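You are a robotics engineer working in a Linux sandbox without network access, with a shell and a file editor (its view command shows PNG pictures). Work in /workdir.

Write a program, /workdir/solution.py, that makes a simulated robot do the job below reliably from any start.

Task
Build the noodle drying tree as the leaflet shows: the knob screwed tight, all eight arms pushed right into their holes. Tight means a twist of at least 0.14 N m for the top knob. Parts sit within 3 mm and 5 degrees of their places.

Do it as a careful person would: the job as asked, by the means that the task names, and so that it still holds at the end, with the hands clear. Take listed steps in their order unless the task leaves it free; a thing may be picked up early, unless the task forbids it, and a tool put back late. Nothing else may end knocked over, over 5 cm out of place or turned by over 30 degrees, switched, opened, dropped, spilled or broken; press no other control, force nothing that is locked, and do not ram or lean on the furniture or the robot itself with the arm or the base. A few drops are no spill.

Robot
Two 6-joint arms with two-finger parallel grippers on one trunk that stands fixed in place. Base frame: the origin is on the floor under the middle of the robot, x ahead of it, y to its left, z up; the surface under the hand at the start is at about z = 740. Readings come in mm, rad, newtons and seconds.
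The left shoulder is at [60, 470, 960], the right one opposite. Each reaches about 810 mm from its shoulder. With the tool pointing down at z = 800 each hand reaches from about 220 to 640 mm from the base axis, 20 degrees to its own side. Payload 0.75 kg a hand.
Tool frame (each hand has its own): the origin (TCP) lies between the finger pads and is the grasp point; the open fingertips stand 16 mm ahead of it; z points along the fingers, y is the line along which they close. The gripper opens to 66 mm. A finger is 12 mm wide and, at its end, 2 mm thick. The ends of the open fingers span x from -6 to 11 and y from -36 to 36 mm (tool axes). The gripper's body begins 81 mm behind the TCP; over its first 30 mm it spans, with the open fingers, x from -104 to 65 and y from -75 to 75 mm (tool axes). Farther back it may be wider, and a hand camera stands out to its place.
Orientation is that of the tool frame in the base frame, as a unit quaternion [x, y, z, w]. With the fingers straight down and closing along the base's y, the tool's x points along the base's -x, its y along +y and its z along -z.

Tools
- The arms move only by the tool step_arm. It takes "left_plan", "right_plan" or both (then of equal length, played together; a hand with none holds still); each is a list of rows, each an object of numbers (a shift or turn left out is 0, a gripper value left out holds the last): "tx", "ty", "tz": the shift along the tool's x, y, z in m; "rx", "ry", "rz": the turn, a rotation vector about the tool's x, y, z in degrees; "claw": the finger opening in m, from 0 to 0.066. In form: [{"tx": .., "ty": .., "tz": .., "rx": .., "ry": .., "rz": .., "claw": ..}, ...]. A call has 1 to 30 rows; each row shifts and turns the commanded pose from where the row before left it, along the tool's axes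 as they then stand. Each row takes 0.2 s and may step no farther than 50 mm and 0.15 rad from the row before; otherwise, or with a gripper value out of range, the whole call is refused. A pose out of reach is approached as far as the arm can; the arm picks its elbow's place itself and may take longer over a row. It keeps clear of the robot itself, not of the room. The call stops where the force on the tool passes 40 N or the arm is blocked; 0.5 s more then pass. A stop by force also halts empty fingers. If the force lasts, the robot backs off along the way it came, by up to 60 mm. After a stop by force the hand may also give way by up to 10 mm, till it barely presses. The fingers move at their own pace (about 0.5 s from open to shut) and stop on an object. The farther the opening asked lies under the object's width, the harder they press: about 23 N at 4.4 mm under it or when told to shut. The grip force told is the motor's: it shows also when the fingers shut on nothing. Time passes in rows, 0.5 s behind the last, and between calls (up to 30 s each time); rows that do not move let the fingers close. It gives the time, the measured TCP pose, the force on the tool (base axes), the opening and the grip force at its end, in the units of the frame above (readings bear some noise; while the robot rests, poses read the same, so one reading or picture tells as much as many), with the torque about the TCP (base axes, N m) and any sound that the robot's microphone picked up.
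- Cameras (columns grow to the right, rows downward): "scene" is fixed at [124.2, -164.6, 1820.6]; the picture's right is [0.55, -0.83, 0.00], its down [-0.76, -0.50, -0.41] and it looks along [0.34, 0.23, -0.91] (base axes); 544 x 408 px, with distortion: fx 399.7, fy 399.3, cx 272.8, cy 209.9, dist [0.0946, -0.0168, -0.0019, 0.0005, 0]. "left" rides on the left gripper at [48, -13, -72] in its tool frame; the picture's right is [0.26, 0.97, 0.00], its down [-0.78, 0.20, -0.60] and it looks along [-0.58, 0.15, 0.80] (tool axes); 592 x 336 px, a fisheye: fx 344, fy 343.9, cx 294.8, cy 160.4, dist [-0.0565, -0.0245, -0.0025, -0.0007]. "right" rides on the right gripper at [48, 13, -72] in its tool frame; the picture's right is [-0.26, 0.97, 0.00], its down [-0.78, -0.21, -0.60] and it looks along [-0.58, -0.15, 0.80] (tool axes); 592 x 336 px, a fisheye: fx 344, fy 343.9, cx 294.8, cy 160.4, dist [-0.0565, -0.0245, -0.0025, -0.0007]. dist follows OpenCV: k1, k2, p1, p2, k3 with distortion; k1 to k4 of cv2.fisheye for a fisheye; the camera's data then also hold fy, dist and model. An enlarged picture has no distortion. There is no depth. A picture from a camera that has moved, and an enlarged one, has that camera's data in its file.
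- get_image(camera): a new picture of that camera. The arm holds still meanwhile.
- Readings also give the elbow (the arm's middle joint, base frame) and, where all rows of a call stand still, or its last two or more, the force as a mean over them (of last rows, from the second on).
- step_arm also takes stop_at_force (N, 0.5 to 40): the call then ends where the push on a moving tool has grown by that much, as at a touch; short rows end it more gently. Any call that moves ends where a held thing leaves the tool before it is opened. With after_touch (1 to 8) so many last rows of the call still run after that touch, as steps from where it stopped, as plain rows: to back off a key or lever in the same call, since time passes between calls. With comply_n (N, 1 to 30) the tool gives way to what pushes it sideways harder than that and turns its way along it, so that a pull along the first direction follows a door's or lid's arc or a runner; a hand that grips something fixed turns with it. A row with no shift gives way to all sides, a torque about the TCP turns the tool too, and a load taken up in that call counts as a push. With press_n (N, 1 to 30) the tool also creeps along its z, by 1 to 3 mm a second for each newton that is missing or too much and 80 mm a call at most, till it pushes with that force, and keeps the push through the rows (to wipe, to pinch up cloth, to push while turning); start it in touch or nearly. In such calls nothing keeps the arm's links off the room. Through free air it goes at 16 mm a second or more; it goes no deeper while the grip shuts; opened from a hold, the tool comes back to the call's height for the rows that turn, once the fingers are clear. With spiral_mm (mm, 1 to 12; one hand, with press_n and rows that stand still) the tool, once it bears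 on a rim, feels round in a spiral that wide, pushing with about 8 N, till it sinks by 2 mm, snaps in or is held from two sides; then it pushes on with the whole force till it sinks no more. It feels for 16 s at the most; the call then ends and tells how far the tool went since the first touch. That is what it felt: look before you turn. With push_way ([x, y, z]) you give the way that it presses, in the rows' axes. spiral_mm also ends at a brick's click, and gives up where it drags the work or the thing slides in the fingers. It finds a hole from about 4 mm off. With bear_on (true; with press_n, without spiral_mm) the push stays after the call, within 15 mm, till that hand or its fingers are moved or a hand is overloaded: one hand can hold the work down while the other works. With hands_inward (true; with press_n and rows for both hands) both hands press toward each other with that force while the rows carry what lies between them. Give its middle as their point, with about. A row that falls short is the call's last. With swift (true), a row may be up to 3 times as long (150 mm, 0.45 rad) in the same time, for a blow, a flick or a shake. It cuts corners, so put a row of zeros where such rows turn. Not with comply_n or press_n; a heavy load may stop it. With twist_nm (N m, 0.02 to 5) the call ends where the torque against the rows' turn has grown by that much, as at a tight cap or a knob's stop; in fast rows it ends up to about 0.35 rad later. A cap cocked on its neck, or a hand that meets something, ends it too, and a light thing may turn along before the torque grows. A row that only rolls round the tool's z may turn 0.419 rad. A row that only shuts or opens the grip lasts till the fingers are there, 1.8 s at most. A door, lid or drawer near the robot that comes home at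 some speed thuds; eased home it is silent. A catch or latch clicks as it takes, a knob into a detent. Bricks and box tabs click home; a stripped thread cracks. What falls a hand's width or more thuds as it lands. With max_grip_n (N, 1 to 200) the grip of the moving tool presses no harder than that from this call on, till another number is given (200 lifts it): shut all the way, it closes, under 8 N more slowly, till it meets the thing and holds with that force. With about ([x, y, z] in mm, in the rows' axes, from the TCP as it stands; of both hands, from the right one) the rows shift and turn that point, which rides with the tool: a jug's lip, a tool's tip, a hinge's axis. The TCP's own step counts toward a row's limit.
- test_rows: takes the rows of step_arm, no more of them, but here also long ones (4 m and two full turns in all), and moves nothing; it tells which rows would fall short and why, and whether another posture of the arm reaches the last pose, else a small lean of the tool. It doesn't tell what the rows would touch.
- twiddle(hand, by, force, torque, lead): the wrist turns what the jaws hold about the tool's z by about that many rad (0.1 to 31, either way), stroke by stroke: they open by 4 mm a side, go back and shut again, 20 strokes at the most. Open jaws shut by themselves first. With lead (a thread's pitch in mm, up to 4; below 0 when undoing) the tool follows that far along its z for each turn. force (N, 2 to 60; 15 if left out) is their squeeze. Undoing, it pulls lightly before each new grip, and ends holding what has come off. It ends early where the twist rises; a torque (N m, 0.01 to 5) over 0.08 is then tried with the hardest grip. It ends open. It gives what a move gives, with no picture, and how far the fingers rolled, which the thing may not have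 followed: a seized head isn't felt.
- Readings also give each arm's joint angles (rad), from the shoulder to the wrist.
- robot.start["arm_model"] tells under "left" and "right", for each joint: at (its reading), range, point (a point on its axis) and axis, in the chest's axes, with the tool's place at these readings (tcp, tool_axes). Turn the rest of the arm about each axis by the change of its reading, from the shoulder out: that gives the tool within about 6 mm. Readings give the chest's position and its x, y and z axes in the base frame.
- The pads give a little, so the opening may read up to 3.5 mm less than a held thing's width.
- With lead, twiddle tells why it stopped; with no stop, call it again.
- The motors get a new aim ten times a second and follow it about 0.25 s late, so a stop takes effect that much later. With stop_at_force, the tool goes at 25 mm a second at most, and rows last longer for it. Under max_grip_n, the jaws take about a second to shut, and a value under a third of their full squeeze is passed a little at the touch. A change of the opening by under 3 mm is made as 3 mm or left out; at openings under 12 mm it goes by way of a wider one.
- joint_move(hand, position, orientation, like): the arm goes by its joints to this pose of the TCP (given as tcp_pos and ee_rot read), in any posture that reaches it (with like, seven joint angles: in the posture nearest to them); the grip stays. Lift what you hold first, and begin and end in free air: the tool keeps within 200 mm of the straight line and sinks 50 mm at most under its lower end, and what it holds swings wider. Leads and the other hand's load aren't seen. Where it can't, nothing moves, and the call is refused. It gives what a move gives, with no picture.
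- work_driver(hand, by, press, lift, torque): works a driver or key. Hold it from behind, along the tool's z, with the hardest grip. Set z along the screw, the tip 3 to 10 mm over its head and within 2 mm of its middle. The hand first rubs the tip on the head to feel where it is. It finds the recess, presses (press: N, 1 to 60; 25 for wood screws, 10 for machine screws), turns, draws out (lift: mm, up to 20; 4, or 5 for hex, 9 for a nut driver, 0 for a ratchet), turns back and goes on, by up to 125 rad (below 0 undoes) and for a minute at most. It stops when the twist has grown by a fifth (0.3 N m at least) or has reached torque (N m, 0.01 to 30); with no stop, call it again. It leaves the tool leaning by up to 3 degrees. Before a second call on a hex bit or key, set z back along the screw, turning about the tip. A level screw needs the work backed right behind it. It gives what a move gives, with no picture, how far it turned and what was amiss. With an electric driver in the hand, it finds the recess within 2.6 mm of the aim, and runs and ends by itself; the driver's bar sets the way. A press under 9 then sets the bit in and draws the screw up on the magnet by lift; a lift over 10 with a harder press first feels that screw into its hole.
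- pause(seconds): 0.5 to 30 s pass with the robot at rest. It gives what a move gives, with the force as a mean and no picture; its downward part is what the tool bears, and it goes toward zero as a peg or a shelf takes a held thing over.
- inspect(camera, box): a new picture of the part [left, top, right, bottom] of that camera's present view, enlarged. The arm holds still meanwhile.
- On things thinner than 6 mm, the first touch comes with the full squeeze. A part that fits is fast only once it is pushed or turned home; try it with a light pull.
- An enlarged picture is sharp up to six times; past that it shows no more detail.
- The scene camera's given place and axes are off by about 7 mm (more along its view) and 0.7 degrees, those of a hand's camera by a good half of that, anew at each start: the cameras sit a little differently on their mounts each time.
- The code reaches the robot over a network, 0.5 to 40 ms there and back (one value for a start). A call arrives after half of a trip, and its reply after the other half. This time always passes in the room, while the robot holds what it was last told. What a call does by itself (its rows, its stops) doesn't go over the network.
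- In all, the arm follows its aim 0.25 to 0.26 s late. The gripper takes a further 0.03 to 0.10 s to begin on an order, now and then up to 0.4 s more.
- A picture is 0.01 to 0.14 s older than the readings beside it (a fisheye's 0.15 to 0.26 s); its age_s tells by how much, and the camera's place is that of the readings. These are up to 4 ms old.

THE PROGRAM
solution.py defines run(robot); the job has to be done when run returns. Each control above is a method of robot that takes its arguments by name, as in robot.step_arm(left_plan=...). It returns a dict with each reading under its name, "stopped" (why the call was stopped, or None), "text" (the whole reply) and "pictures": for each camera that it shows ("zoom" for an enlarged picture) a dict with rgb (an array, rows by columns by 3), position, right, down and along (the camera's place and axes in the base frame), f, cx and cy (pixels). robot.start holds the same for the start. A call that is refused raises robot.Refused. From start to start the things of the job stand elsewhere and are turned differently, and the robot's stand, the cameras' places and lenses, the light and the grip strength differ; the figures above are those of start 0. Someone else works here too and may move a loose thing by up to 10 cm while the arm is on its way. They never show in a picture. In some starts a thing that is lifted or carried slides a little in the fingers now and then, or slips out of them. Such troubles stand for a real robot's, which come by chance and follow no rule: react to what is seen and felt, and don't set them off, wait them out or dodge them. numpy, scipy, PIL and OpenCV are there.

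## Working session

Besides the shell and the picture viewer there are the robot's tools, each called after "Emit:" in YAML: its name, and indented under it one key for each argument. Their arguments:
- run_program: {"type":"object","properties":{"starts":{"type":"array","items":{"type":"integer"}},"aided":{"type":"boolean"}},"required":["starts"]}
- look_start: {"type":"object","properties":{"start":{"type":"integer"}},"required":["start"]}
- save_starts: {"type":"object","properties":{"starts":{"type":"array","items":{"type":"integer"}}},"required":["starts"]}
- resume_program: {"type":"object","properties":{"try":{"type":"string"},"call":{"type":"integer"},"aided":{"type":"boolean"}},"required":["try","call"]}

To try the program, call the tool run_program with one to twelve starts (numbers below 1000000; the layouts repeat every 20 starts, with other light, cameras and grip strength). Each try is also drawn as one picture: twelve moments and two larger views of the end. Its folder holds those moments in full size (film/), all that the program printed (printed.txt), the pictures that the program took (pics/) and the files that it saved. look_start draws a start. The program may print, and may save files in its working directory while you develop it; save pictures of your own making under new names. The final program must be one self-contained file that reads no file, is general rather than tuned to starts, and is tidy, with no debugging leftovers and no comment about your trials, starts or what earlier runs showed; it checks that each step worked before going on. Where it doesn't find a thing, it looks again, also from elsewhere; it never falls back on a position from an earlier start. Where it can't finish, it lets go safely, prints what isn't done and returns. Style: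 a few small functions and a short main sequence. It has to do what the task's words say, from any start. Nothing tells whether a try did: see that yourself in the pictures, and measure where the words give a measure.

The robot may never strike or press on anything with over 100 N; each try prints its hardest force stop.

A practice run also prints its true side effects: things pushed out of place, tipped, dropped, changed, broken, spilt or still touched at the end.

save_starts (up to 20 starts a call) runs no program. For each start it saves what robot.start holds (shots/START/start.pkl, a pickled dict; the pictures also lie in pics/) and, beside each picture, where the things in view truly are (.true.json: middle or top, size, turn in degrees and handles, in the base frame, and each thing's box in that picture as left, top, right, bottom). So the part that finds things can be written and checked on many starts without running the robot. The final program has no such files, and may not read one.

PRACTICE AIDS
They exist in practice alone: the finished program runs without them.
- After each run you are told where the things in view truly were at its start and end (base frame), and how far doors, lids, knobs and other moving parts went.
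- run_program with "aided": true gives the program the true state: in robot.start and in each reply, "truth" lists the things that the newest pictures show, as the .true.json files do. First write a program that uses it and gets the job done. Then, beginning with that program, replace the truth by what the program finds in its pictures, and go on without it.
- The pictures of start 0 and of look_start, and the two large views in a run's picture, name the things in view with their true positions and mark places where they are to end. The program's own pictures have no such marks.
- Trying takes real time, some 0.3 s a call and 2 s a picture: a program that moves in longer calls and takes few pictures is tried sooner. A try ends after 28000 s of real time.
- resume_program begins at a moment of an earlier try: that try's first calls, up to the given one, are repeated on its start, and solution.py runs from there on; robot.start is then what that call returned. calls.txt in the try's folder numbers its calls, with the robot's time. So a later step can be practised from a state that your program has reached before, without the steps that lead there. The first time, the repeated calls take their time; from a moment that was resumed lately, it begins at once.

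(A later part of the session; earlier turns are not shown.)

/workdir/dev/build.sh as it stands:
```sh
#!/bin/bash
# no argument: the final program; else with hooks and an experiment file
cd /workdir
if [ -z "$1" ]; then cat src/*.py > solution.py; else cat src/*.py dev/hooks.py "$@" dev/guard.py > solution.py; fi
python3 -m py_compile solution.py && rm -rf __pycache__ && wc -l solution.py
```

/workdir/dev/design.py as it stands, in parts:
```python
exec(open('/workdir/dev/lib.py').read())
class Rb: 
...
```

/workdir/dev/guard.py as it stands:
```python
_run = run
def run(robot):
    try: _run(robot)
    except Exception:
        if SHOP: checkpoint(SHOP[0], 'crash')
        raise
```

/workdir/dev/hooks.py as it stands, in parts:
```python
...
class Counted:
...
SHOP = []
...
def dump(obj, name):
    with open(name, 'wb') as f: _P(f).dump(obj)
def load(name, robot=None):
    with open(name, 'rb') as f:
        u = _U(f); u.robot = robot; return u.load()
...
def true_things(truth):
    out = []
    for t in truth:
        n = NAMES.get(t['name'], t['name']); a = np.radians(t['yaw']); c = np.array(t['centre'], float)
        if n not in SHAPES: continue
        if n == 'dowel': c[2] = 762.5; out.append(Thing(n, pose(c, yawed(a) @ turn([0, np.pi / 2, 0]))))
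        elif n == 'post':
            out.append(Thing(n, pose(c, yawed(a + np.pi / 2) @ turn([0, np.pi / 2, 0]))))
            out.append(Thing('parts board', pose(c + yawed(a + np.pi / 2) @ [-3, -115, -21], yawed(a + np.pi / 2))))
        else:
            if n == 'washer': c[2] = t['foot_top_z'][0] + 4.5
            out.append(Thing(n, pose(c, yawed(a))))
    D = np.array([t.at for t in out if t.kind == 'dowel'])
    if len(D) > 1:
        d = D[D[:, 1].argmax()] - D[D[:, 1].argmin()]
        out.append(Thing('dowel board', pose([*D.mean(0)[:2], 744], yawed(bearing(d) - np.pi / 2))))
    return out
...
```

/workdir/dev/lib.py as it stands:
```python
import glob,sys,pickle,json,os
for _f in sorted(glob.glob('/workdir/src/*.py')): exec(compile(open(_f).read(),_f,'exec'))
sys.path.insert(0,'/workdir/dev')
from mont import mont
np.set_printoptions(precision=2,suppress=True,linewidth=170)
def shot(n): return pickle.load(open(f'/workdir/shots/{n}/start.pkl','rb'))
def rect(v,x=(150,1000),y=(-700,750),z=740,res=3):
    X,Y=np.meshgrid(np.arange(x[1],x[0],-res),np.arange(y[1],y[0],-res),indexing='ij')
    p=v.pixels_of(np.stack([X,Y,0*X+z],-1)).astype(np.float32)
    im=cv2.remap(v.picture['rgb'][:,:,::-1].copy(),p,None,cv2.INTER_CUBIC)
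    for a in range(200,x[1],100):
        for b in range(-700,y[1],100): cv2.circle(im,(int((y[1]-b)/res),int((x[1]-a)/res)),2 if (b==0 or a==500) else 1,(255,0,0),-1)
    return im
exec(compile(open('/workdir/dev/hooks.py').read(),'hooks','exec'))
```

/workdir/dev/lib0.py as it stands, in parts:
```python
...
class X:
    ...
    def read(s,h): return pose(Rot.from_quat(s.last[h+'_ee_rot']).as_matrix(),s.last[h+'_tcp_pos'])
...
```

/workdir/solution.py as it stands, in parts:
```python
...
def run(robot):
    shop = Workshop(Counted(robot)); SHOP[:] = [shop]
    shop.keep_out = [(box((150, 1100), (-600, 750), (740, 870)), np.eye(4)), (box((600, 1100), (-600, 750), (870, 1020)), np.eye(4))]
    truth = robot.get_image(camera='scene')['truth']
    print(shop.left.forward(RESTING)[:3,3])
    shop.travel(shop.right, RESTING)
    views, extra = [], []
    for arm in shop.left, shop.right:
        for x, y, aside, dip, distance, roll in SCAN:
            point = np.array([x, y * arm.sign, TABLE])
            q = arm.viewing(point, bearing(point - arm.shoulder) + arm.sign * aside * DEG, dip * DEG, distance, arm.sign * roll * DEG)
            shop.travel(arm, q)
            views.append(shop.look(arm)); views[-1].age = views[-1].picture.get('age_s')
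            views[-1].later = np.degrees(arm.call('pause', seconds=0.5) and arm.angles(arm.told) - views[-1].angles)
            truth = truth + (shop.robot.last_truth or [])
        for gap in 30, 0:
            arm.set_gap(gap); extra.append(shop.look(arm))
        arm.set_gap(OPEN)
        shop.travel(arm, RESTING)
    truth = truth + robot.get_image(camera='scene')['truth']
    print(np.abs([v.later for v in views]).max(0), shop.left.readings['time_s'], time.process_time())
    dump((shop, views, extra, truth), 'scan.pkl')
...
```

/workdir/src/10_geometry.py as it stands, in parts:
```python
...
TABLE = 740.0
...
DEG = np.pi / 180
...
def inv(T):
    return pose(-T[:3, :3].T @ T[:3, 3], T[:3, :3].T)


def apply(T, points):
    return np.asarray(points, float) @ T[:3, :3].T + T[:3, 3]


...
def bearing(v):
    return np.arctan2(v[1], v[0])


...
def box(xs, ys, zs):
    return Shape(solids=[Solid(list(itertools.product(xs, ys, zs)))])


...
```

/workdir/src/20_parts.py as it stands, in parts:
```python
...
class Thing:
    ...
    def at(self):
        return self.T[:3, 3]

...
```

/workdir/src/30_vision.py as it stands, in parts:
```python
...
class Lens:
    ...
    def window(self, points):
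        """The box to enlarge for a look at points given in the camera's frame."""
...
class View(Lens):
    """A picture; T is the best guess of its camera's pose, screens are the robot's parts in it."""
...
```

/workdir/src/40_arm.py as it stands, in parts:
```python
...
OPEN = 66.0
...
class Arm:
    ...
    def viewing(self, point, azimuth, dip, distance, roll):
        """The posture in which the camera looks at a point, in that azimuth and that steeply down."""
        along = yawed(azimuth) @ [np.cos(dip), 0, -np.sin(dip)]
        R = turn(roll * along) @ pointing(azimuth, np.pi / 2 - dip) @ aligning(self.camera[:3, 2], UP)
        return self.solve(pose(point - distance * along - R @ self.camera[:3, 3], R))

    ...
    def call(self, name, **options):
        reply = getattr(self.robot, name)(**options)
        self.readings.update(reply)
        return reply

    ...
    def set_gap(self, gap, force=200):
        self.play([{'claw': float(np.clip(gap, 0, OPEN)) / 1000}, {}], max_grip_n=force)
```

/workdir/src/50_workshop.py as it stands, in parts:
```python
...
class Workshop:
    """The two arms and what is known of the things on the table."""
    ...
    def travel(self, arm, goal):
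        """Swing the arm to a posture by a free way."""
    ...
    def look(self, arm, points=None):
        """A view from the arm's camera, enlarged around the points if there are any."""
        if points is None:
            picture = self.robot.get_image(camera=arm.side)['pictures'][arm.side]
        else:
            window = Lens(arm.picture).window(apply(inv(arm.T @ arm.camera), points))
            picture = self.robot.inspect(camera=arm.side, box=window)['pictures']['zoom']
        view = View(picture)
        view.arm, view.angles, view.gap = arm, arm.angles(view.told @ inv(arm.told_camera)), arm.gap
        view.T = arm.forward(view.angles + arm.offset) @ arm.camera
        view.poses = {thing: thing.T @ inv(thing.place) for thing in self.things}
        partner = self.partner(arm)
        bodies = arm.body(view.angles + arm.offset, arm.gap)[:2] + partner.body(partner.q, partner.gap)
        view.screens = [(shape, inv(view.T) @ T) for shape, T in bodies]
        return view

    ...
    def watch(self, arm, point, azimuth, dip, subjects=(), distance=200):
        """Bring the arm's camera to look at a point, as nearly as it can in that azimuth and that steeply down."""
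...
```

View /tmp/a.png

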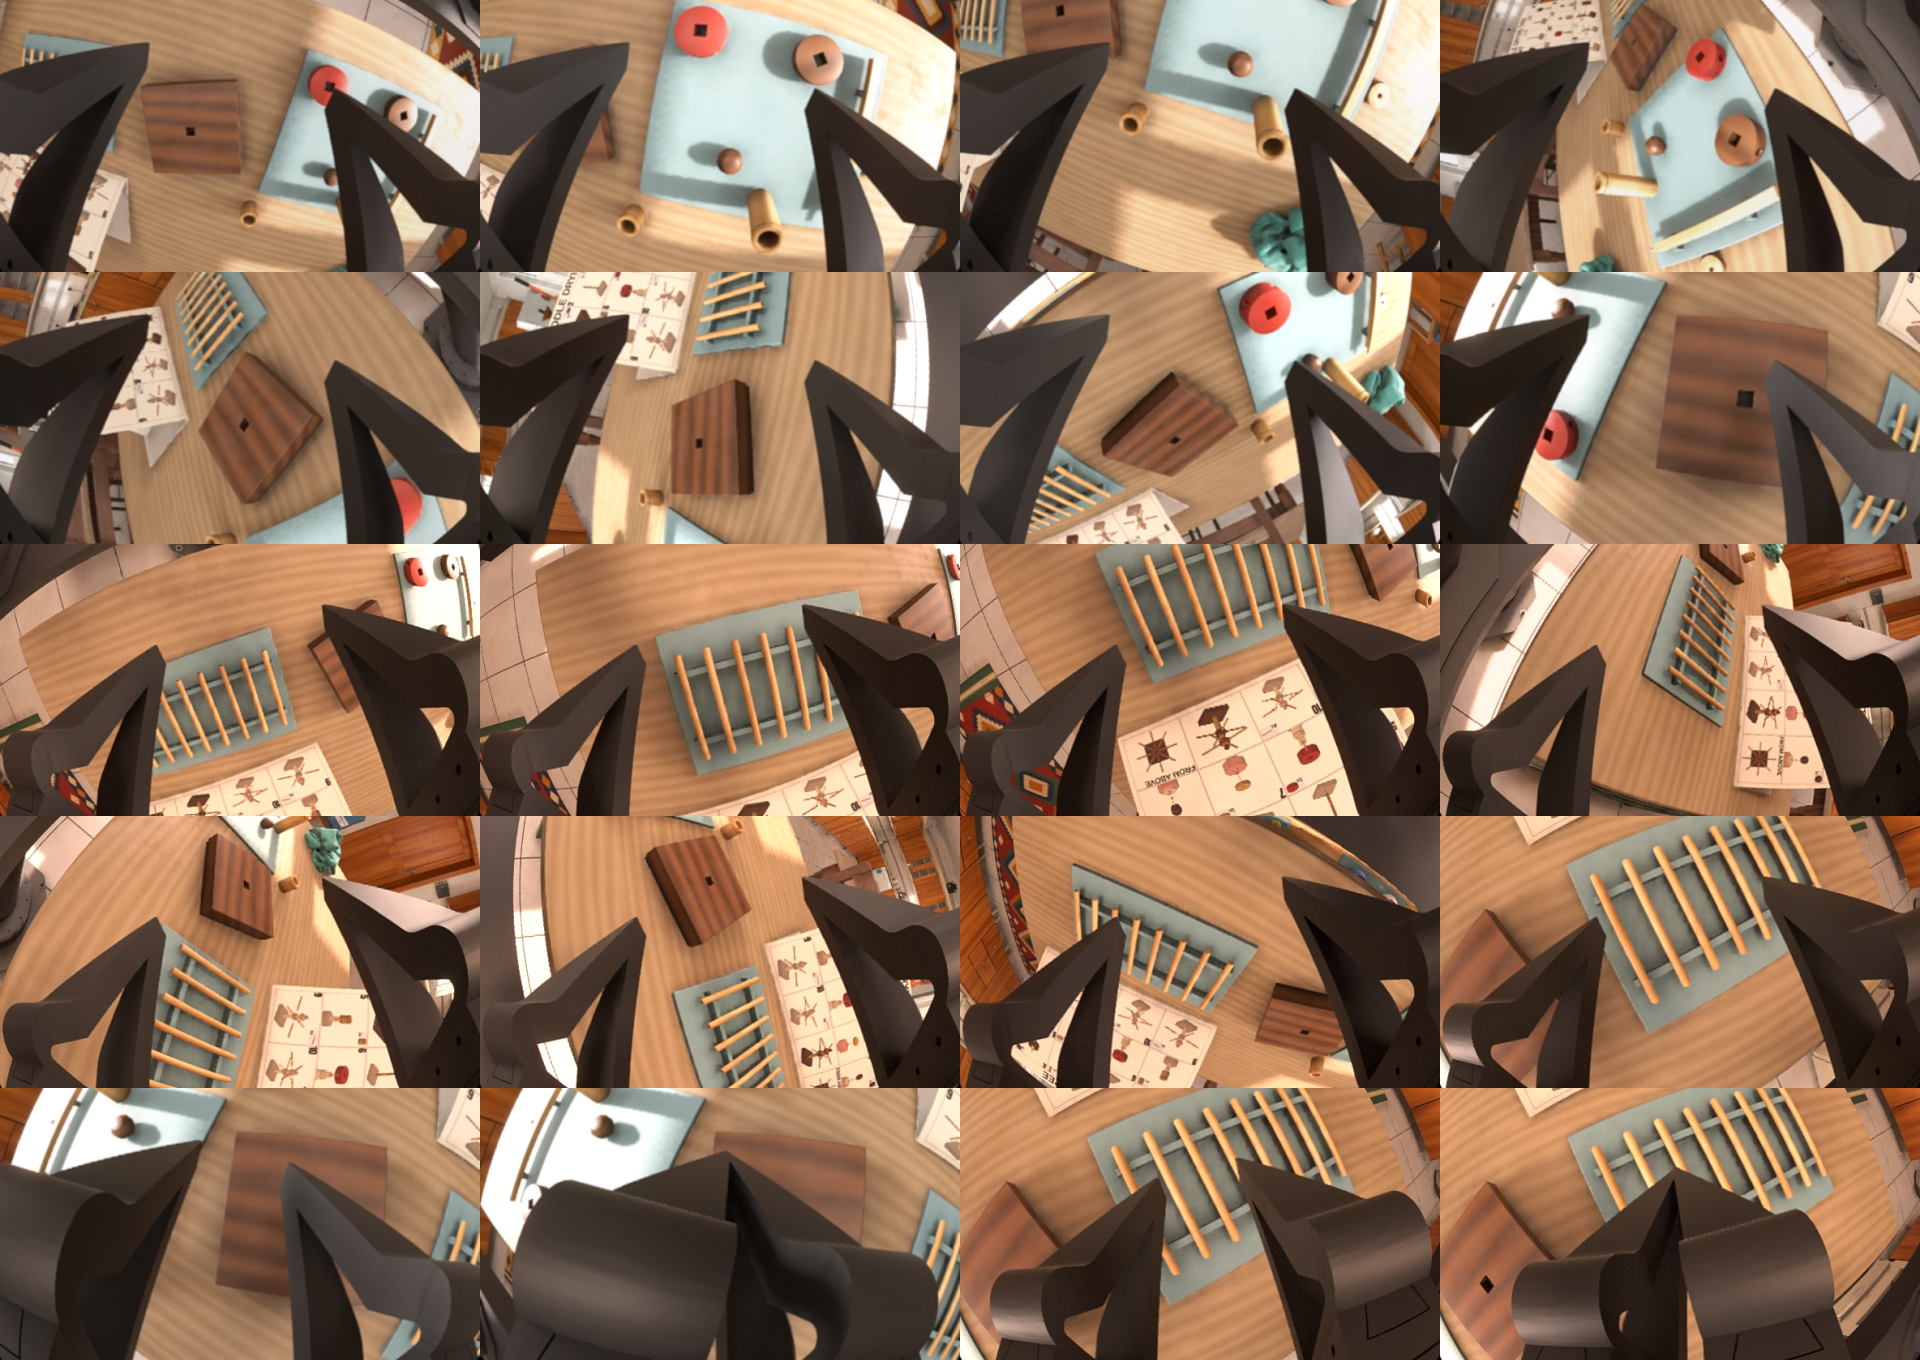

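```bash
cd /workdir; python3 - <<'E'
p='src/50_workshop.py'; s=open(p).read()
s=s.replace('''        if points is None:
            picture = self.robot.get_image''','''        arm.call('pause', seconds=0.5)
        if points is None:
            picture = self.robot.get_image''')
open(p,'w').write(s)
exec(open('/workdir/dev/lib.py').read())
import glob
rel={}
for n in range(20):
    T={}
    for f in glob.glob(f'shots/{n}/pics/*.true.json'):
        for t in json.load(open(f))['things']: T[(t['name'],tuple(t['centre']))]=t
    th=true_things(list(T.values())); B=[t for t in th if t.kind=='parts board']
    if not B: print(n,'no post'); continue
    for t in th: rel.setdefault(t.kind,[]).append(np.r_[t.at[:2]-B[0].at[:2]] if t.kind!='parts board' else np.r_[t.at[:2]])
    rel.setdefault('yaw',[]).append([np.degrees(bearing(B[0].T[:3,0]))]*2)
for k,v in rel.items(): print(k,len(v),np.min(v,0),np.max(v,0))
E
cat > dev/y1.py <<'E'
SCAN = ((450, 150, 40, 70, 450, 0), (450, 300, 20, 80, 350, 0), (600, 300, 20, 60, 400, 0), (450, 300, -20, 40, 450, -90),
        (500, 0, 0, 40, 450, -90), (500, 0, 40, 40, 450, -90), (450, 150, 40, 40, 400, 45), (450, 150, -40, 105, 300, 90))
def resting(arm): return np.array([-0.7 * arm.sign, -0.5, 2.2, 0.0, 1.2, 0.0])
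def run(robot):
    shop = Workshop(Counted(robot)); SHOP[:] = [shop]
    shop.keep_out = [(box((150, 1100), (-600, 750), (740, 870)), np.eye(4)), (box((600, 1100), (-600, 750), (870, 1020)), np.eye(4))]
    truth0 = robot.get_image(camera='scene')['truth']
    shop.travel(shop.right, resting(shop.right))
    views, extra, sweep, truth = [], [], [], []
    for arm in shop.left, shop.right:
        for x, y, aside, dip, distance, roll in SCAN:
            point = np.array([x, y * arm.sign, TABLE])
            q = arm.viewing(point, bearing(point - arm.shoulder) + arm.sign * aside * DEG, dip * DEG, distance, arm.sign * roll * DEG)
            shop.travel(arm, q)
            views.append(shop.look(arm))
            truth = truth + (shop.robot.last_truth or [])
        arm.set_gap(10); extra.append(shop.look(arm))
        arm.set_gap(OPEN)
        shop.travel(arm, resting(arm))
    r = robot.get_image(camera='scene'); truth = truth + r['truth']
    B = [t for t in true_things(truth) if t.kind == 'parts board'][0]
    scene = [View(r['pictures']['scene'])]
    for P in (B.at + [50, 0, 0],):
        scene.append(View(robot.inspect(camera='scene', box=scene[0].window(apply(inv(scene[0].T), P + [[-280,-280,0],[280,-280,0],[280,280,0],[-280,280,0]])))['pictures']['zoom']))
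    shop.keep_out[1] = (box((600, 1100), (-600, 50), (870, 1020)), np.eye(4))
    for dx, dy in (-80, -130), (150, -130), (250, 0), (150, 130), (-80, 130), (0, 0):
        P = B.at + [dx, dy, 0]
        try:
            shop.watch(shop.left, P, 0, 65 * DEG, distance=380); sweep.append(shop.look(shop.left)); truth = truth + (shop.robot.last_truth or [])
        except Trouble as e: print(e)
    print(shop.left.readings['time_s'], time.process_time())
    dump((shop, views, extra, scene, sweep, truth0, truth), 'scan.pkl')
E
dev/build.sh dev/y1.py; df -h /workdir | tail -1
```

```text
base 20 [ -27.  -314.7] [ 104.01 -244.  ]
post 20 [-13.03 113.11] [ 20.95 115.  ]
parts board 20 [374.04 209.7 ] [535.   372.89]
long sleeve 20 [-117.     -7.07] [118.   177.83]
dark hub 20 [-150.  -15.] [83.   69.11]
short sleeve 20 [  71. -158.] [277.01  52.  ]
red hub 20 [-141. -150.] [ 49. -31.]
washer 20 [-105.   -16.7] [ 89.01 168.  ]
dowel 160 [ -92.  -719.7] [  66.01 -419.49]
knob 20 [-181. -218.] [ 52. -37.]
dowel board 20 [ -71.   -598.08] [  47.76 -541.99]
yaw 20 [-9. -9.] [8. 8.]
1052 solution.py
/dev/vda        252G  2.2G   80G   3% /
```

Emit:
run_program:
  starts: [0,1,2,3,4,5,6,7,8,9]
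  aided: true

```text
start 0: the program ran to its end; ended at 153 s after 91 calls; force stops 0; side effects: none; picture: runs/029_start0/film.png
truly, at the start (base frame, mm): weighted tree base middle [566.0, 54.0, 756.0], turned -13.0 degrees; square post middle [538.0, 475.0, 765.0], turned -90.0 degrees; long sleeve middle [599.0, 385.0, 798.0], turned 36.0 degrees; dark hub middle [385.0, 378.0, 757.0], turned -66.0 degrees; short sleeve middle [701.0, 406.0, 755.0], turned 93.0 degrees; red hub middle [394.0, 221.0, 758.0], turned 139.0 degrees; thick washer middle [524.0, 355.0, 752.0], turned -26.0 degrees; dowel arm middle [544.0, -85.0, 762.0], turned 1.0 degrees; dowel arm middle [544.0, -120.0, 762.0], turned 1.0 degrees; dowel arm middle [545.0, -155.0, 762.0], turned 1.0 degrees; dowel arm middle [545.0, -190.0, 762.0], turned 1.0 degrees; dowel arm middle [545.0, -225.0, 762.0], turned 1.0 degrees; dowel arm middle [546.0, -260.0, 762.0], turned 1.0 degrees; dowel arm middle [546.0, -295.0, 762.0], turned 1.0 degrees; dowel arm middle [546.0, -330.0, 762.0], turned 1.0 degrees; top knob middle [505.0, 283.0, 762.0], turned -111.0 degrees
truly, at the end (base frame, mm): weighted tree base middle [566.0, 54.0, 756.0], turned -13.0 degrees; square post middle [538.0, 475.0, 765.0], turned -90.0 degrees; long sleeve middle [599.0, 385.0, 798.0], turned 36.0 degrees; dark hub middle [385.0, 378.0, 757.0], turned -66.0 degrees; short sleeve middle [701.0, 406.0, 755.0], turned 93.0 degrees; red hub middle [394.0, 221.0, 758.0], turned 139.0 degrees; thick washer middle [524.0, 355.0, 752.0], turned -26.0 degrees; dowel arm middle [544.0, -85.0, 762.0], turned 1.0 degrees; dowel arm middle [544.0, -120.0, 762.0], turned 1.0 degrees; dowel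 arm middle [545.0, -155.0, 762.0], turned 1.0 degrees; dowel arm middle [545.0, -190.0, 762.0], turned 1.0 degrees; dowel arm middle [545.0, -225.0, 762.0], turned 1.0 degrees; dowel arm middle [546.0, -260.0, 762.0], turned 1.0 degrees; dowel arm middle [546.0, -295.0, 762.0], turned 1.0 degrees; dowel arm middle [546.0, -330.0, 762.0], turned 1.0 degrees; top knob middle [505.0, 283.0, 762.0], turned -111.0 degrees
153.3 2.119892234

start 1: the program ran to its end; ended at 155 s after 91 calls; force stops 0; side effects: none; picture: runs/029_start1/film.png
truly, at the start (base frame, mm): weighted tree base middle [557.0, 116.0, 756.0], turned -173.0 degrees; square post middle [488.0, 475.0, 765.0], turned -90.0 degrees; long sleeve middle [574.0, 412.0, 798.0], turned -168.0 degrees; dark hub middle [399.0, 364.0, 760.0], turned -109.0 degrees; short sleeve middle [639.0, 273.0, 760.0], turned -178.0 degrees; red hub middle [492.0, 260.0, 760.0], turned 130.0 degrees; thick washer middle [511.0, 378.0, 752.0], turned 111.0 degrees; dowel arm middle [526.0, -68.0, 762.0], turned -11.0 degrees; dowel arm middle [519.0, -103.0, 762.0], turned -11.0 degrees; dowel arm middle [513.0, -137.0, 762.0], turned -11.0 degrees; dowel arm middle [506.0, -171.0, 762.0], turned -11.0 degrees; dowel arm middle [499.0, -206.0, 762.0], turned -11.0 degrees; dowel arm middle [492.0, -240.0, 762.0], turned -11.0 degrees; dowel arm middle [486.0, -274.0, 762.0], turned -11.0 degrees; dowel arm middle [479.0, -309.0, 762.0], turned -11.0 degrees; top knob middle [370.0, 142.0, 754.0], turned -24.0 degrees
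truly, at the end (base frame, mm): weighted tree base middle [557.0, 116.0, 756.0], turned -173.0 degrees; square post middle [488.0, 475.0, 765.0], turned -90.0 degrees; long sleeve middle [574.0, 412.0, 798.0], turned -168.0 degrees; dark hub middle [399.0, 364.0, 760.0], turned -109.0 degrees; short sleeve middle [639.0, 273.0, 760.0], turned -178.0 degrees; red hub middle [492.0, 260.0, 760.0], turned 130.0 degrees; thick washer middle [511.0, 378.0, 752.0], turned 111.0 degrees; dowel arm middle [526.0, -68.0, 762.0], turned -11.0 degrees; dowel arm middle [519.0, -103.0, 762.0], turned -11.0 degrees; dowel arm middle [513.0, -137.0, 762.0], turned -11.0 degrees; dowel arm middle [506.0, -171.0, 762.0], turned -11.0 degrees; dowel arm middle [499.0, -206.0, 762.0], turned -11.0 degrees; dowel arm middle [492.0, -240.0, 762.0], turned -11.0 degrees; dowel arm middle [486.0, -274.0, 762.0], turned -11.0 degrees; dowel arm middle [479.0, -309.0, 762.0], turned -11.0 degrees; top knob middle [370.0, 142.0, 754.0], turned -24.0 degrees
155.3 2.163282013

start 2: the program ran to its end; ended at 155 s after 90 calls; force stops 0; side effects: none; picture: runs/029_start2/film.png
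truly, at the start (base frame, mm): weighted tree base middle [467.0, -35.0, 756.0], turned 72.0 degrees; square post middle [438.0, 375.0, 765.0], turned -90.0 degrees; long sleeve middle [430.0, 330.0, 798.0], turned 83.0 degrees; dark hub middle [321.0, 304.0, 760.0], turned -16.0 degrees; short sleeve middle [602.0, 277.0, 760.0], turned -127.0 degrees; red hub middle [455.0, 229.0, 760.0], turned -88.0 degrees; thick washer middle [506.0, 312.0, 752.0], turned 109.0 degrees; dowel arm middle [421.0, -182.0, 762.0], turned -7.0 degrees; dowel arm middle [417.0, -217.0, 762.0], turned -7.0 degrees; dowel arm middle [413.0, -252.0, 762.0], turned -7.0 degrees; dowel arm middle [409.0, -287.0, 762.0], turned -7.0 degrees; dowel arm middle [405.0, -321.0, 762.0], turned -7.0 degrees; dowel arm middle [401.0, -356.0, 762.0], turned -7.0 degrees; dowel arm middle [397.0, -391.0, 762.0], turned -7.0 degrees; dowel arm middle [392.0, -426.0, 762.0], turned -7.0 degrees; top knob middle [465.0, 161.0, 762.0], turned -179.0 degrees
truly, at the end (base frame, mm): weighted tree base middle [467.0, -35.0, 756.0], turned 72.0 degrees; square post middle [438.0, 375.0, 765.0], turned -90.0 degrees; long sleeve middle [430.0, 330.0, 798.0], turned 83.0 degrees; dark hub middle [321.0, 304.0, 760.0], turned -16.0 degrees; short sleeve middle [602.0, 277.0, 760.0], turned -127.0 degrees; red hub middle [455.0, 229.0, 760.0], turned -88.0 degrees; thick washer middle [506.0, 312.0, 752.0], turned 109.0 degrees; dowel arm middle [421.0, -182.0, 762.0], turned -7.0 degrees; dowel arm middle [417.0, -217.0, 762.0], turned -7.0 degrees; dowel arm middle [413.0, -252.0, 762.0], turned -7.0 degrees; dowel arm middle [409.0, -287.0, 762.0], turned -7.0 degrees; dowel arm middle [405.0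, -321.0, 762.0], turned -7.0 degrees; dowel arm middle [401.0, -356.0, 762.0], turned -7.0 degrees; dowel arm middle [397.0, -391.0, 762.0], turned -7.0 degrees; dowel arm middle [392.0, -426.0, 762.0], turned -7.0 degrees; top knob middle [465.0, 161.0, 762.0], turned -179.0 degrees
154.5 2.161812

start 3: the program ran to its end; ended at 156 s after 91 calls; force stops 0; side effects: none; picture: runs/029_start3/film.png
truly, at the start (base frame, mm): weighted tree base middle [444.0, 77.0, 756.0], turned -98.0 degrees; square post middle [438.0, 475.0, 765.0], turned -90.0 degrees; long sleeve middle [544.0, 360.0, 798.0], turned 175.0 degrees; dark hub middle [332.0, 372.0, 760.0], turned 13.0 degrees; short sleeve middle [582.0, 412.0, 760.0], turned 28.0 degrees; red hub middle [334.0, 243.0, 760.0], turned -180.0 degrees; thick washer middle [492.0, 425.0, 752.0], turned 58.0 degrees; dowel arm middle [401.0, -70.0, 762.0], turned 10.0 degrees; dowel arm middle [407.0, -105.0, 762.0], turned 10.0 degrees; dowel arm middle [413.0, -139.0, 762.0], turned 10.0 degrees; dowel arm middle [419.0, -174.0, 762.0], turned 10.0 degrees; dowel arm middle [425.0, -208.0, 762.0], turned 10.0 degrees; dowel arm middle [432.0, -242.0, 762.0], turned 10.0 degrees; dowel arm middle [438.0, -277.0, 762.0], turned 10.0 degrees; dowel arm middle [444.0, -311.0, 762.0], turned 10.0 degrees; top knob middle [452.0, 233.0, 762.0], turned -179.0 degrees
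truly, at the end (base frame, mm): weighted tree base middle [444.0, 77.0, 756.0], turned -98.0 degrees; square post middle [438.0, 475.0, 765.0], turned -90.0 degrees; long sleeve middle [544.0, 360.0, 798.0], turned 175.0 degrees; dark hub middle [332.0, 372.0, 760.0], turned 13.0 degrees; short sleeve middle [582.0, 412.0, 760.0], turned 28.0 degrees; red hub middle [334.0, 243.0, 760.0], turned -180.0 degrees; thick washer middle [492.0, 425.0, 752.0], turned 58.0 degrees; dowel arm middle [401.0, -70.0, 762.0], turned 10.0 degrees; dowel arm middle [407.0, -105.0, 762.0], turned 10.0 degrees; dowel arm middle [413.0, -139.0, 762.0], turned 10.0 degrees; dowel arm middle [419.0, -174.0, 762.0], turned 10.0 degrees; dowel arm middle [425.0, -208.0, 762.0], turned 10.0 degrees; dowel arm middle [432.0, -242.0, 762.0], turned 10.0 degrees; dowel arm middle [438.0, -277.0, 762.0], turned 10.0 degrees; dowel arm middle [444.0, -311.0, 762.0], turned 10.0 degrees; top knob middle [452.0, 233.0, 762.0], turned -179.0 degrees
156.1 2.198691754

start 4: the program ran to its end; ended at 160 s after 91 calls; force stops 0; side effects: none; picture: runs/029_start4/film.png
truly, at the start (base frame, mm): weighted tree base middle [475.0, 81.0, 756.0], turned -72.0 degrees; square post middle [438.0, 475.0, 765.0], turned -90.0 degrees; long sleeve middle [534.0, 373.0, 798.0], turned 19.0 degrees; dark hub middle [347.0, 398.0, 760.0], turned -56.0 degrees; short sleeve middle [603.0, 213.0, 760.0], turned -155.0 degrees; red hub middle [347.0, 259.0, 760.0], turned -84.0 degrees; thick washer middle [457.0, 528.0, 744.0], turned 23.0 degrees; dowel arm middle [478.0, -88.0, 762.0], turned 1.0 degrees; dowel arm middle [479.0, -123.0, 762.0], turned 1.0 degrees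; dowel arm middle [479.0, -158.0, 762.0], turned 1.0 degrees; dowel arm middle [480.0, -193.0, 762.0], turned 1.0 degrees; dowel arm middle [481.0, -228.0, 762.0], turned 1.0 degrees; dowel arm middle [481.0, -263.0, 762.0], turned 1.0 degrees; dowel arm middle [482.0, -298.0, 762.0], turned 1.0 degrees; dowel arm middle [482.0, -333.0, 762.0], turned 1.0 degrees; top knob middle [487.0, 323.0, 762.0], turned -6.0 degrees
truly, at the end (base frame, mm): weighted tree base middle [475.0, 81.0, 756.0], turned -72.0 degrees; square post middle [438.0, 475.0, 765.0], turned -90.0 degrees; long sleeve middle [534.0, 373.0, 798.0], turned 19.0 degrees; dark hub middle [347.0, 398.0, 760.0], turned -56.0 degrees; short sleeve middle [603.0, 213.0, 760.0], turned -155.0 degrees; red hub middle [347.0, 259.0, 760.0], turned -84.0 degrees; thick washer middle [457.0, 528.0, 744.0], turned 23.0 degrees; dowel arm middle [478.0, -88.0, 762.0], turned 1.0 degrees; dowel arm middle [479.0, -123.0, 762.0], turned 1.0 degrees; dowel arm middle [479.0, -158.0, 762.0], turned 1.0 degrees; dowel arm middle [480.0, -193.0, 762.0], turned 1.0 degrees; dowel arm middle [481.0, -228.0, 762.0], turned 1.0 degrees; dowel arm middle [481.0, -263.0, 762.0], turned 1.0 degrees; dowel arm middle [482.0, -298.0, 762.0], turned 1.0 degrees; dowel arm middle [482.0, -333.0, 762.0], turned 1.0 degrees; top knob middle [487.0, 323.0, 762.0], turned -6.0 degrees
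159.6 2.185532879

start 5: the program ran to its end; ended at 153 s after 90 calls; force stops 0; side effects: none; picture: runs/029_start5/film.png
truly, at the start (base frame, mm): weighted tree base middle [491.0, -72.0, 756.0], turned -112.0 degrees; square post middle [489.0, 333.0, 765.0], turned -96.0 degrees; long sleeve middle [563.0, 236.0, 798.0], turned 134.0 degrees; dark hub middle [361.0, 263.0, 760.0], turned 1.0 degrees; short sleeve middle [704.0, 217.0, 760.0], turned -168.0 degrees; red hub middle [506.0, 151.0, 760.0], turned 5.0 degrees; thick washer middle [483.0, 243.0, 752.0], turned -96.0 degrees; dowel arm middle [508.0, -219.0, 762.0], turned 1.0 degrees; dowel arm middle [509.0, -254.0, 762.0], turned 1.0 degrees; dowel arm middle [510.0, -289.0, 762.0], turned 1.0 degrees; dowel arm middle [511.0, -324.0, 762.0], turned 1.0 degrees; dowel arm middle [512.0, -359.0, 762.0], turned 1.0 degrees; dowel arm middle [513.0, -394.0, 762.0], turned 1.0 degrees; dowel arm middle [514.0, -429.0, 762.0], turned 1.0 degrees; dowel arm middle [514.0, -464.0, 762.0], turned 1.0 degrees; top knob middle [474.0, 75.0, 762.0], turned 83.0 degrees
truly, at the end (base frame, mm): weighted tree base middle [491.0, -72.0, 756.0], turned -112.0 degrees; square post middle [489.0, 333.0, 765.0], turned -96.0 degrees; long sleeve middle [563.0, 236.0, 798.0], turned 134.0 degrees; dark hub middle [361.0, 263.0, 760.0], turned 1.0 degrees; short sleeve middle [704.0, 217.0, 760.0], turned -168.0 degrees; red hub middle [506.0, 151.0, 760.0], turned 5.0 degrees; thick washer middle [483.0, 243.0, 752.0], turned -96.0 degrees; dowel arm middle [508.0, -219.0, 762.0], turned 1.0 degrees; dowel arm middle [509.0, -254.0, 762.0], turned 1.0 degrees; dowel arm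 middle [510.0, -289.0, 762.0], turned 1.0 degrees; dowel arm middle [511.0, -324.0, 762.0], turned 1.0 degrees; dowel arm middle [512.0, -359.0, 762.0], turned 1.0 degrees; dowel arm middle [513.0, -394.0, 762.0], turned 1.0 degrees; dowel arm middle [514.0, -429.0, 762.0], turned 1.0 degrees; dowel arm middle [514.0, -464.0, 762.0], turned 1.0 degrees; top knob middle [474.0, 75.0, 762.0], turned 83.0 degrees
153.4 2.083545829

start 6: the program ran to its end; ended at 153 s after 91 calls; force stops 0; side effects: none; picture: runs/029_start6/film.png
truly, at the start (base frame, mm): weighted tree base middle [504.0, 71.0, 756.0], turned -163.0 degrees; square post middle [527.0, 486.0, 765.0], turned -99.0 degrees; long sleeve middle [598.0, 394.0, 798.0], turned -136.0 degrees; dark hub middle [402.0, 442.0, 760.0], turned 166.0 degrees; short sleeve middle [648.0, 232.0, 755.0], turned 77.0 degrees; red hub middle [366.0, 308.0, 760.0], turned -142.0 degrees; thick washer middle [534.0, 379.0, 752.0], turned -118.0 degrees; dowel arm middle [481.0, -83.0, 762.0], turned 9.0 degrees; dowel arm middle [487.0, -117.0, 762.0], turned 9.0 degrees; dowel arm middle [493.0, -152.0, 762.0], turned 9.0 degrees; dowel arm middle [498.0, -186.0, 762.0], turned 9.0 degrees; dowel arm middle [504.0, -221.0, 762.0], turned 9.0 degrees; dowel arm middle [510.0, -255.0, 762.0], turned 9.0 degrees; dowel arm middle [515.0, -290.0, 762.0], turned 9.0 degrees; dowel arm middle [521.0, -325.0, 762.0], turned 9.0 degrees; top knob middle [457.0, 241.0, 762.0], turned 40.0 degrees
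truly, at the end (base frame, mm): weighted tree base middle [504.0, 71.0, 756.0], turned -163.0 degrees; square post middle [527.0, 486.0, 765.0], turned -99.0 degrees; long sleeve middle [598.0, 394.0, 798.0], turned -136.0 degrees; dark hub middle [402.0, 442.0, 760.0], turned 166.0 degrees; short sleeve middle [648.0, 232.0, 755.0], turned 77.0 degrees; red hub middle [366.0, 308.0, 760.0], turned -142.0 degrees; thick washer middle [534.0, 379.0, 752.0], turned -118.0 degrees; dowel arm middle [481.0, -83.0, 762.0], turned 9.0 degrees; dowel arm middle [487.0, -117.0, 762.0], turned 9.0 degrees; dowel arm middle [493.0, -152.0, 762.0], turned 9.0 degrees; dowel arm middle [498.0, -186.0, 762.0], turned 9.0 degrees; dowel arm middle [504.0, -221.0, 762.0], turned 9.0 degrees; dowel arm middle [510.0, -255.0, 762.0], turned 9.0 degrees; dowel arm middle [515.0, -290.0, 762.0], turned 9.0 degrees; dowel arm middle [521.0, -325.0, 762.0], turned 9.0 degrees; top knob middle [457.0, 241.0, 762.0], turned 40.0 degrees
153.4 2.117995223

start 7: the program ran to its end; ended at 155 s after 90 calls; force stops 0; side effects: none; picture: runs/029_start7/film.png
truly, at the start (base frame, mm): weighted tree base middle [572.0, -11.0, 756.0], turned 144.0 degrees; square post middle [487.0, 390.0, 765.0], turned -90.0 degrees; long sleeve middle [367.0, 349.0, 798.0], turned 87.0 degrees; dark hub middle [431.0, 260.0, 760.0], turned 168.0 degrees; short sleeve middle [654.0, 261.0, 760.0], turned 123.0 degrees; red hub middle [383.0, 126.0, 759.0], turned 163.0 degrees; thick washer middle [513.0, 324.0, 752.0], turned -22.0 degrees; dowel arm middle [488.0, -175.0, 762.0], turned 1.0 degrees; dowel arm middle [489.0, -210.0, 762.0], turned 1.0 degrees; dowel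 arm middle [490.0, -245.0, 762.0], turned 1.0 degrees; dowel arm middle [490.0, -280.0, 762.0], turned 1.0 degrees; dowel arm middle [491.0, -315.0, 762.0], turned 1.0 degrees; dowel arm middle [491.0, -350.0, 762.0], turned 1.0 degrees; dowel arm middle [492.0, -385.0, 762.0], turned 1.0 degrees; dowel arm middle [492.0, -420.0, 762.0], turned 1.0 degrees; top knob middle [505.0, 176.0, 762.0], turned 38.0 degrees
truly, at the end (base frame, mm): weighted tree base middle [572.0, -11.0, 756.0], turned 144.0 degrees; square post middle [487.0, 390.0, 765.0], turned -90.0 degrees; long sleeve middle [367.0, 349.0, 798.0], turned 87.0 degrees; dark hub middle [431.0, 260.0, 760.0], turned 168.0 degrees; short sleeve middle [654.0, 261.0, 760.0], turned 123.0 degrees; red hub middle [383.0, 126.0, 759.0], turned 163.0 degrees; thick washer middle [513.0, 324.0, 752.0], turned -22.0 degrees; dowel arm middle [488.0, -175.0, 762.0], turned 1.0 degrees; dowel arm middle [489.0, -210.0, 762.0], turned 1.0 degrees; dowel arm middle [490.0, -245.0, 762.0], turned 1.0 degrees; dowel arm middle [490.0, -280.0, 762.0], turned 1.0 degrees; dowel arm middle [491.0, -315.0, 762.0], turned 1.0 degrees; dowel arm middle [491.0, -350.0, 762.0], turned 1.0 degrees; dowel arm middle [492.0, -385.0, 762.0], turned 1.0 degrees; dowel arm middle [492.0, -420.0, 762.0], turned 1.0 degrees; top knob middle [505.0, 176.0, 762.0], turned 38.0 degrees
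154.5 2.10082487

start 8: the program ran to its end; ended at 157 s after 91 calls; force stops 0; side effects: none; picture: runs/029_start8/film.png
truly, at the start (base frame, mm): weighted tree base middle [488.0, -94.0, 756.0], turned -2.0 degrees; square post middle [494.0, 324.0, 765.0], turned -82.0 degrees; long sleeve middle [589.0, 242.0, 798.0], turned 173.0 degrees; dark hub middle [386.0, 245.0, 760.0], turned 158.0 degrees; short sleeve middle [593.0, 85.0, 768.0], turned -144.0 degrees; red hub middle [413.0, 141.0, 760.0], turned 156.0 degrees; thick washer middle [507.0, 193.0, 752.0], turned 90.0 degrees; dowel arm middle [532.0, -231.0, 762.0], turned -6.0 degrees; dowel arm middle [528.0, -266.0, 762.0], turned -6.0 degrees; dowel arm middle [525.0, -301.0, 762.0], turned -6.0 degrees; dowel arm middle [521.0, -336.0, 762.0], turned -6.0 degrees; dowel arm middle [517.0, -370.0, 762.0], turned -6.0 degrees; dowel arm middle [514.0, -405.0, 762.0], turned -6.0 degrees; dowel arm middle [510.0, -440.0, 762.0], turned -6.0 degrees; dowel arm middle [506.0, -475.0, 762.0], turned -6.0 degrees; top knob middle [449.0, 59.0, 762.0], turned 105.0 degrees
truly, at the end (base frame, mm): weighted tree base middle [488.0, -94.0, 756.0], turned -2.0 degrees; square post middle [494.0, 324.0, 765.0], turned -82.0 degrees; long sleeve middle [589.0, 242.0, 798.0], turned 173.0 degrees; dark hub middle [386.0, 245.0, 760.0], turned 158.0 degrees; short sleeve middle [593.0, 85.0, 768.0], turned -144.0 degrees; red hub middle [413.0, 141.0, 760.0], turned 156.0 degrees; thick washer middle [507.0, 193.0, 752.0], turned 90.0 degrees; dowel arm middle [532.0, -231.0, 762.0], turned -6.0 degrees; dowel arm middle [528.0, -266.0, 762.0], turned -6.0 degrees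; dowel arm middle [525.0, -301.0, 762.0], turned -6.0 degrees; dowel arm middle [521.0, -336.0, 762.0], turned -6.0 degrees; dowel arm middle [517.0, -370.0, 762.0], turned -6.0 degrees; dowel arm middle [514.0, -405.0, 762.0], turned -6.0 degrees; dowel arm middle [510.0, -440.0, 762.0], turned -6.0 degrees; dowel arm middle [506.0, -475.0, 762.0], turned -6.0 degrees; top knob middle [449.0, 59.0, 762.0], turned 105.0 degrees
156.9 2.152792968

start 9: the program ran to its end; ended at 155 s after 91 calls; force stops 0; side effects: none; picture: runs/029_start9/film.png
truly, at the start (base frame, mm): weighted tree base middle [474.0, 14.0, 756.0], turned -169.0 degrees; square post middle [438.0, 425.0, 765.0], turned -90.0 degrees; long sleeve middle [445.0, 352.0, 798.0], turned 40.0 degrees; dark hub middle [353.0, 361.0, 760.0], turned -132.0 degrees; short sleeve middle [567.0, 152.0, 764.0], turned -17.0 degrees; red hub middle [389.0, 160.0, 759.0], turned 128.0 degrees; thick washer middle [522.0, 352.0, 752.0], turned -40.0 degrees; dowel arm middle [390.0, -121.0, 762.0], turned 3.0 degrees; dowel arm middle [392.0, -155.0, 762.0], turned 3.0 degrees; dowel arm middle [393.0, -190.0, 762.0], turned 3.0 degrees; dowel arm middle [395.0, -225.0, 762.0], turned 3.0 degrees; dowel arm middle [397.0, -260.0, 762.0], turned 3.0 degrees; dowel arm middle [398.0, -295.0, 762.0], turned 3.0 degrees; dowel arm middle [400.0, -330.0, 762.0], turned 3.0 degrees; dowel arm middle [401.0, -365.0, 762.0], turned 3.0 degrees; top knob middle [450.0, 265.0, 762.0], turned 103.0 degrees
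truly, at the end (base frame, mm): weighted tree base middle [474.0, 14.0, 756.0], turned -169.0 degrees; square post middle [438.0, 425.0, 765.0], turned -90.0 degrees; long sleeve middle [445.0, 352.0, 798.0], turned 40.0 degrees; dark hub middle [353.0, 361.0, 760.0], turned -132.0 degrees; short sleeve middle [567.0, 152.0, 764.0], turned -17.0 degrees; red hub middle [389.0, 160.0, 759.0], turned 128.0 degrees; thick washer middle [522.0, 352.0, 752.0], turned -40.0 degrees; dowel arm middle [390.0, -121.0, 762.0], turned 3.0 degrees; dowel arm middle [392.0, -155.0, 762.0], turned 3.0 degrees; dowel arm middle [393.0, -190.0, 762.0], turned 3.0 degrees; dowel arm middle [395.0, -225.0, 762.0], turned 3.0 degrees; dowel arm middle [397.0, -260.0, 762.0], turned 3.0 degrees; dowel arm middle [398.0, -295.0, 762.0], turned 3.0 degrees; dowel arm middle [400.0, -330.0, 762.0], turned 3.0 degrees; dowel arm middle [401.0, -365.0, 762.0], turned 3.0 degrees; top knob middle [450.0, 265.0, 762.0], turned 103.0 degrees
155.4 2.130782008
```

```bash
cd /workdir; ls runs | tail -12; ls -la runs/029_start*/scan.pkl
```

```text
027_start4
028_start4
029_start0
029_start1
029_start2
029_start3
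029_start4
029_start5
029_start6
029_start7
029_start8
029_start9
-rw-r--r-- 1 agent agent 17007736 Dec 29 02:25 runs/029_start0/scan.pkl
-rw-r--r-- 1 agent agent 17007737 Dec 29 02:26 runs/029_start1/scan.pkl
-rw-r--r-- 1 agent agent 17007737 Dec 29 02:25 runs/029_start2/scan.pkl
-rw-r--r-- 1 agent agent 17007735 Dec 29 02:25 runs/029_start3/scan.pkl
-rw-r--r-- 1 agent agent 17007737 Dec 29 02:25 runs/029_start4/scan.pkl
-rw-r--r-- 1 agent agent 17007744 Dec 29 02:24 runs/029_start5/scan.pkl
-rw-r--r-- 1 agent agent 17007742 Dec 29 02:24 runs/029_start6/scan.pkl
-rw-r--r-- 1 agent agent 17007737 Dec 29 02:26 runs/029_start7/scan.pkl
-rw-r--r-- 1 agent agent 17007746 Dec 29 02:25 runs/029_start8/scan.pkl
-rw-r--r-- 1 agent agent 17007731 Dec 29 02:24 runs/029_start9/scan.pkl
```

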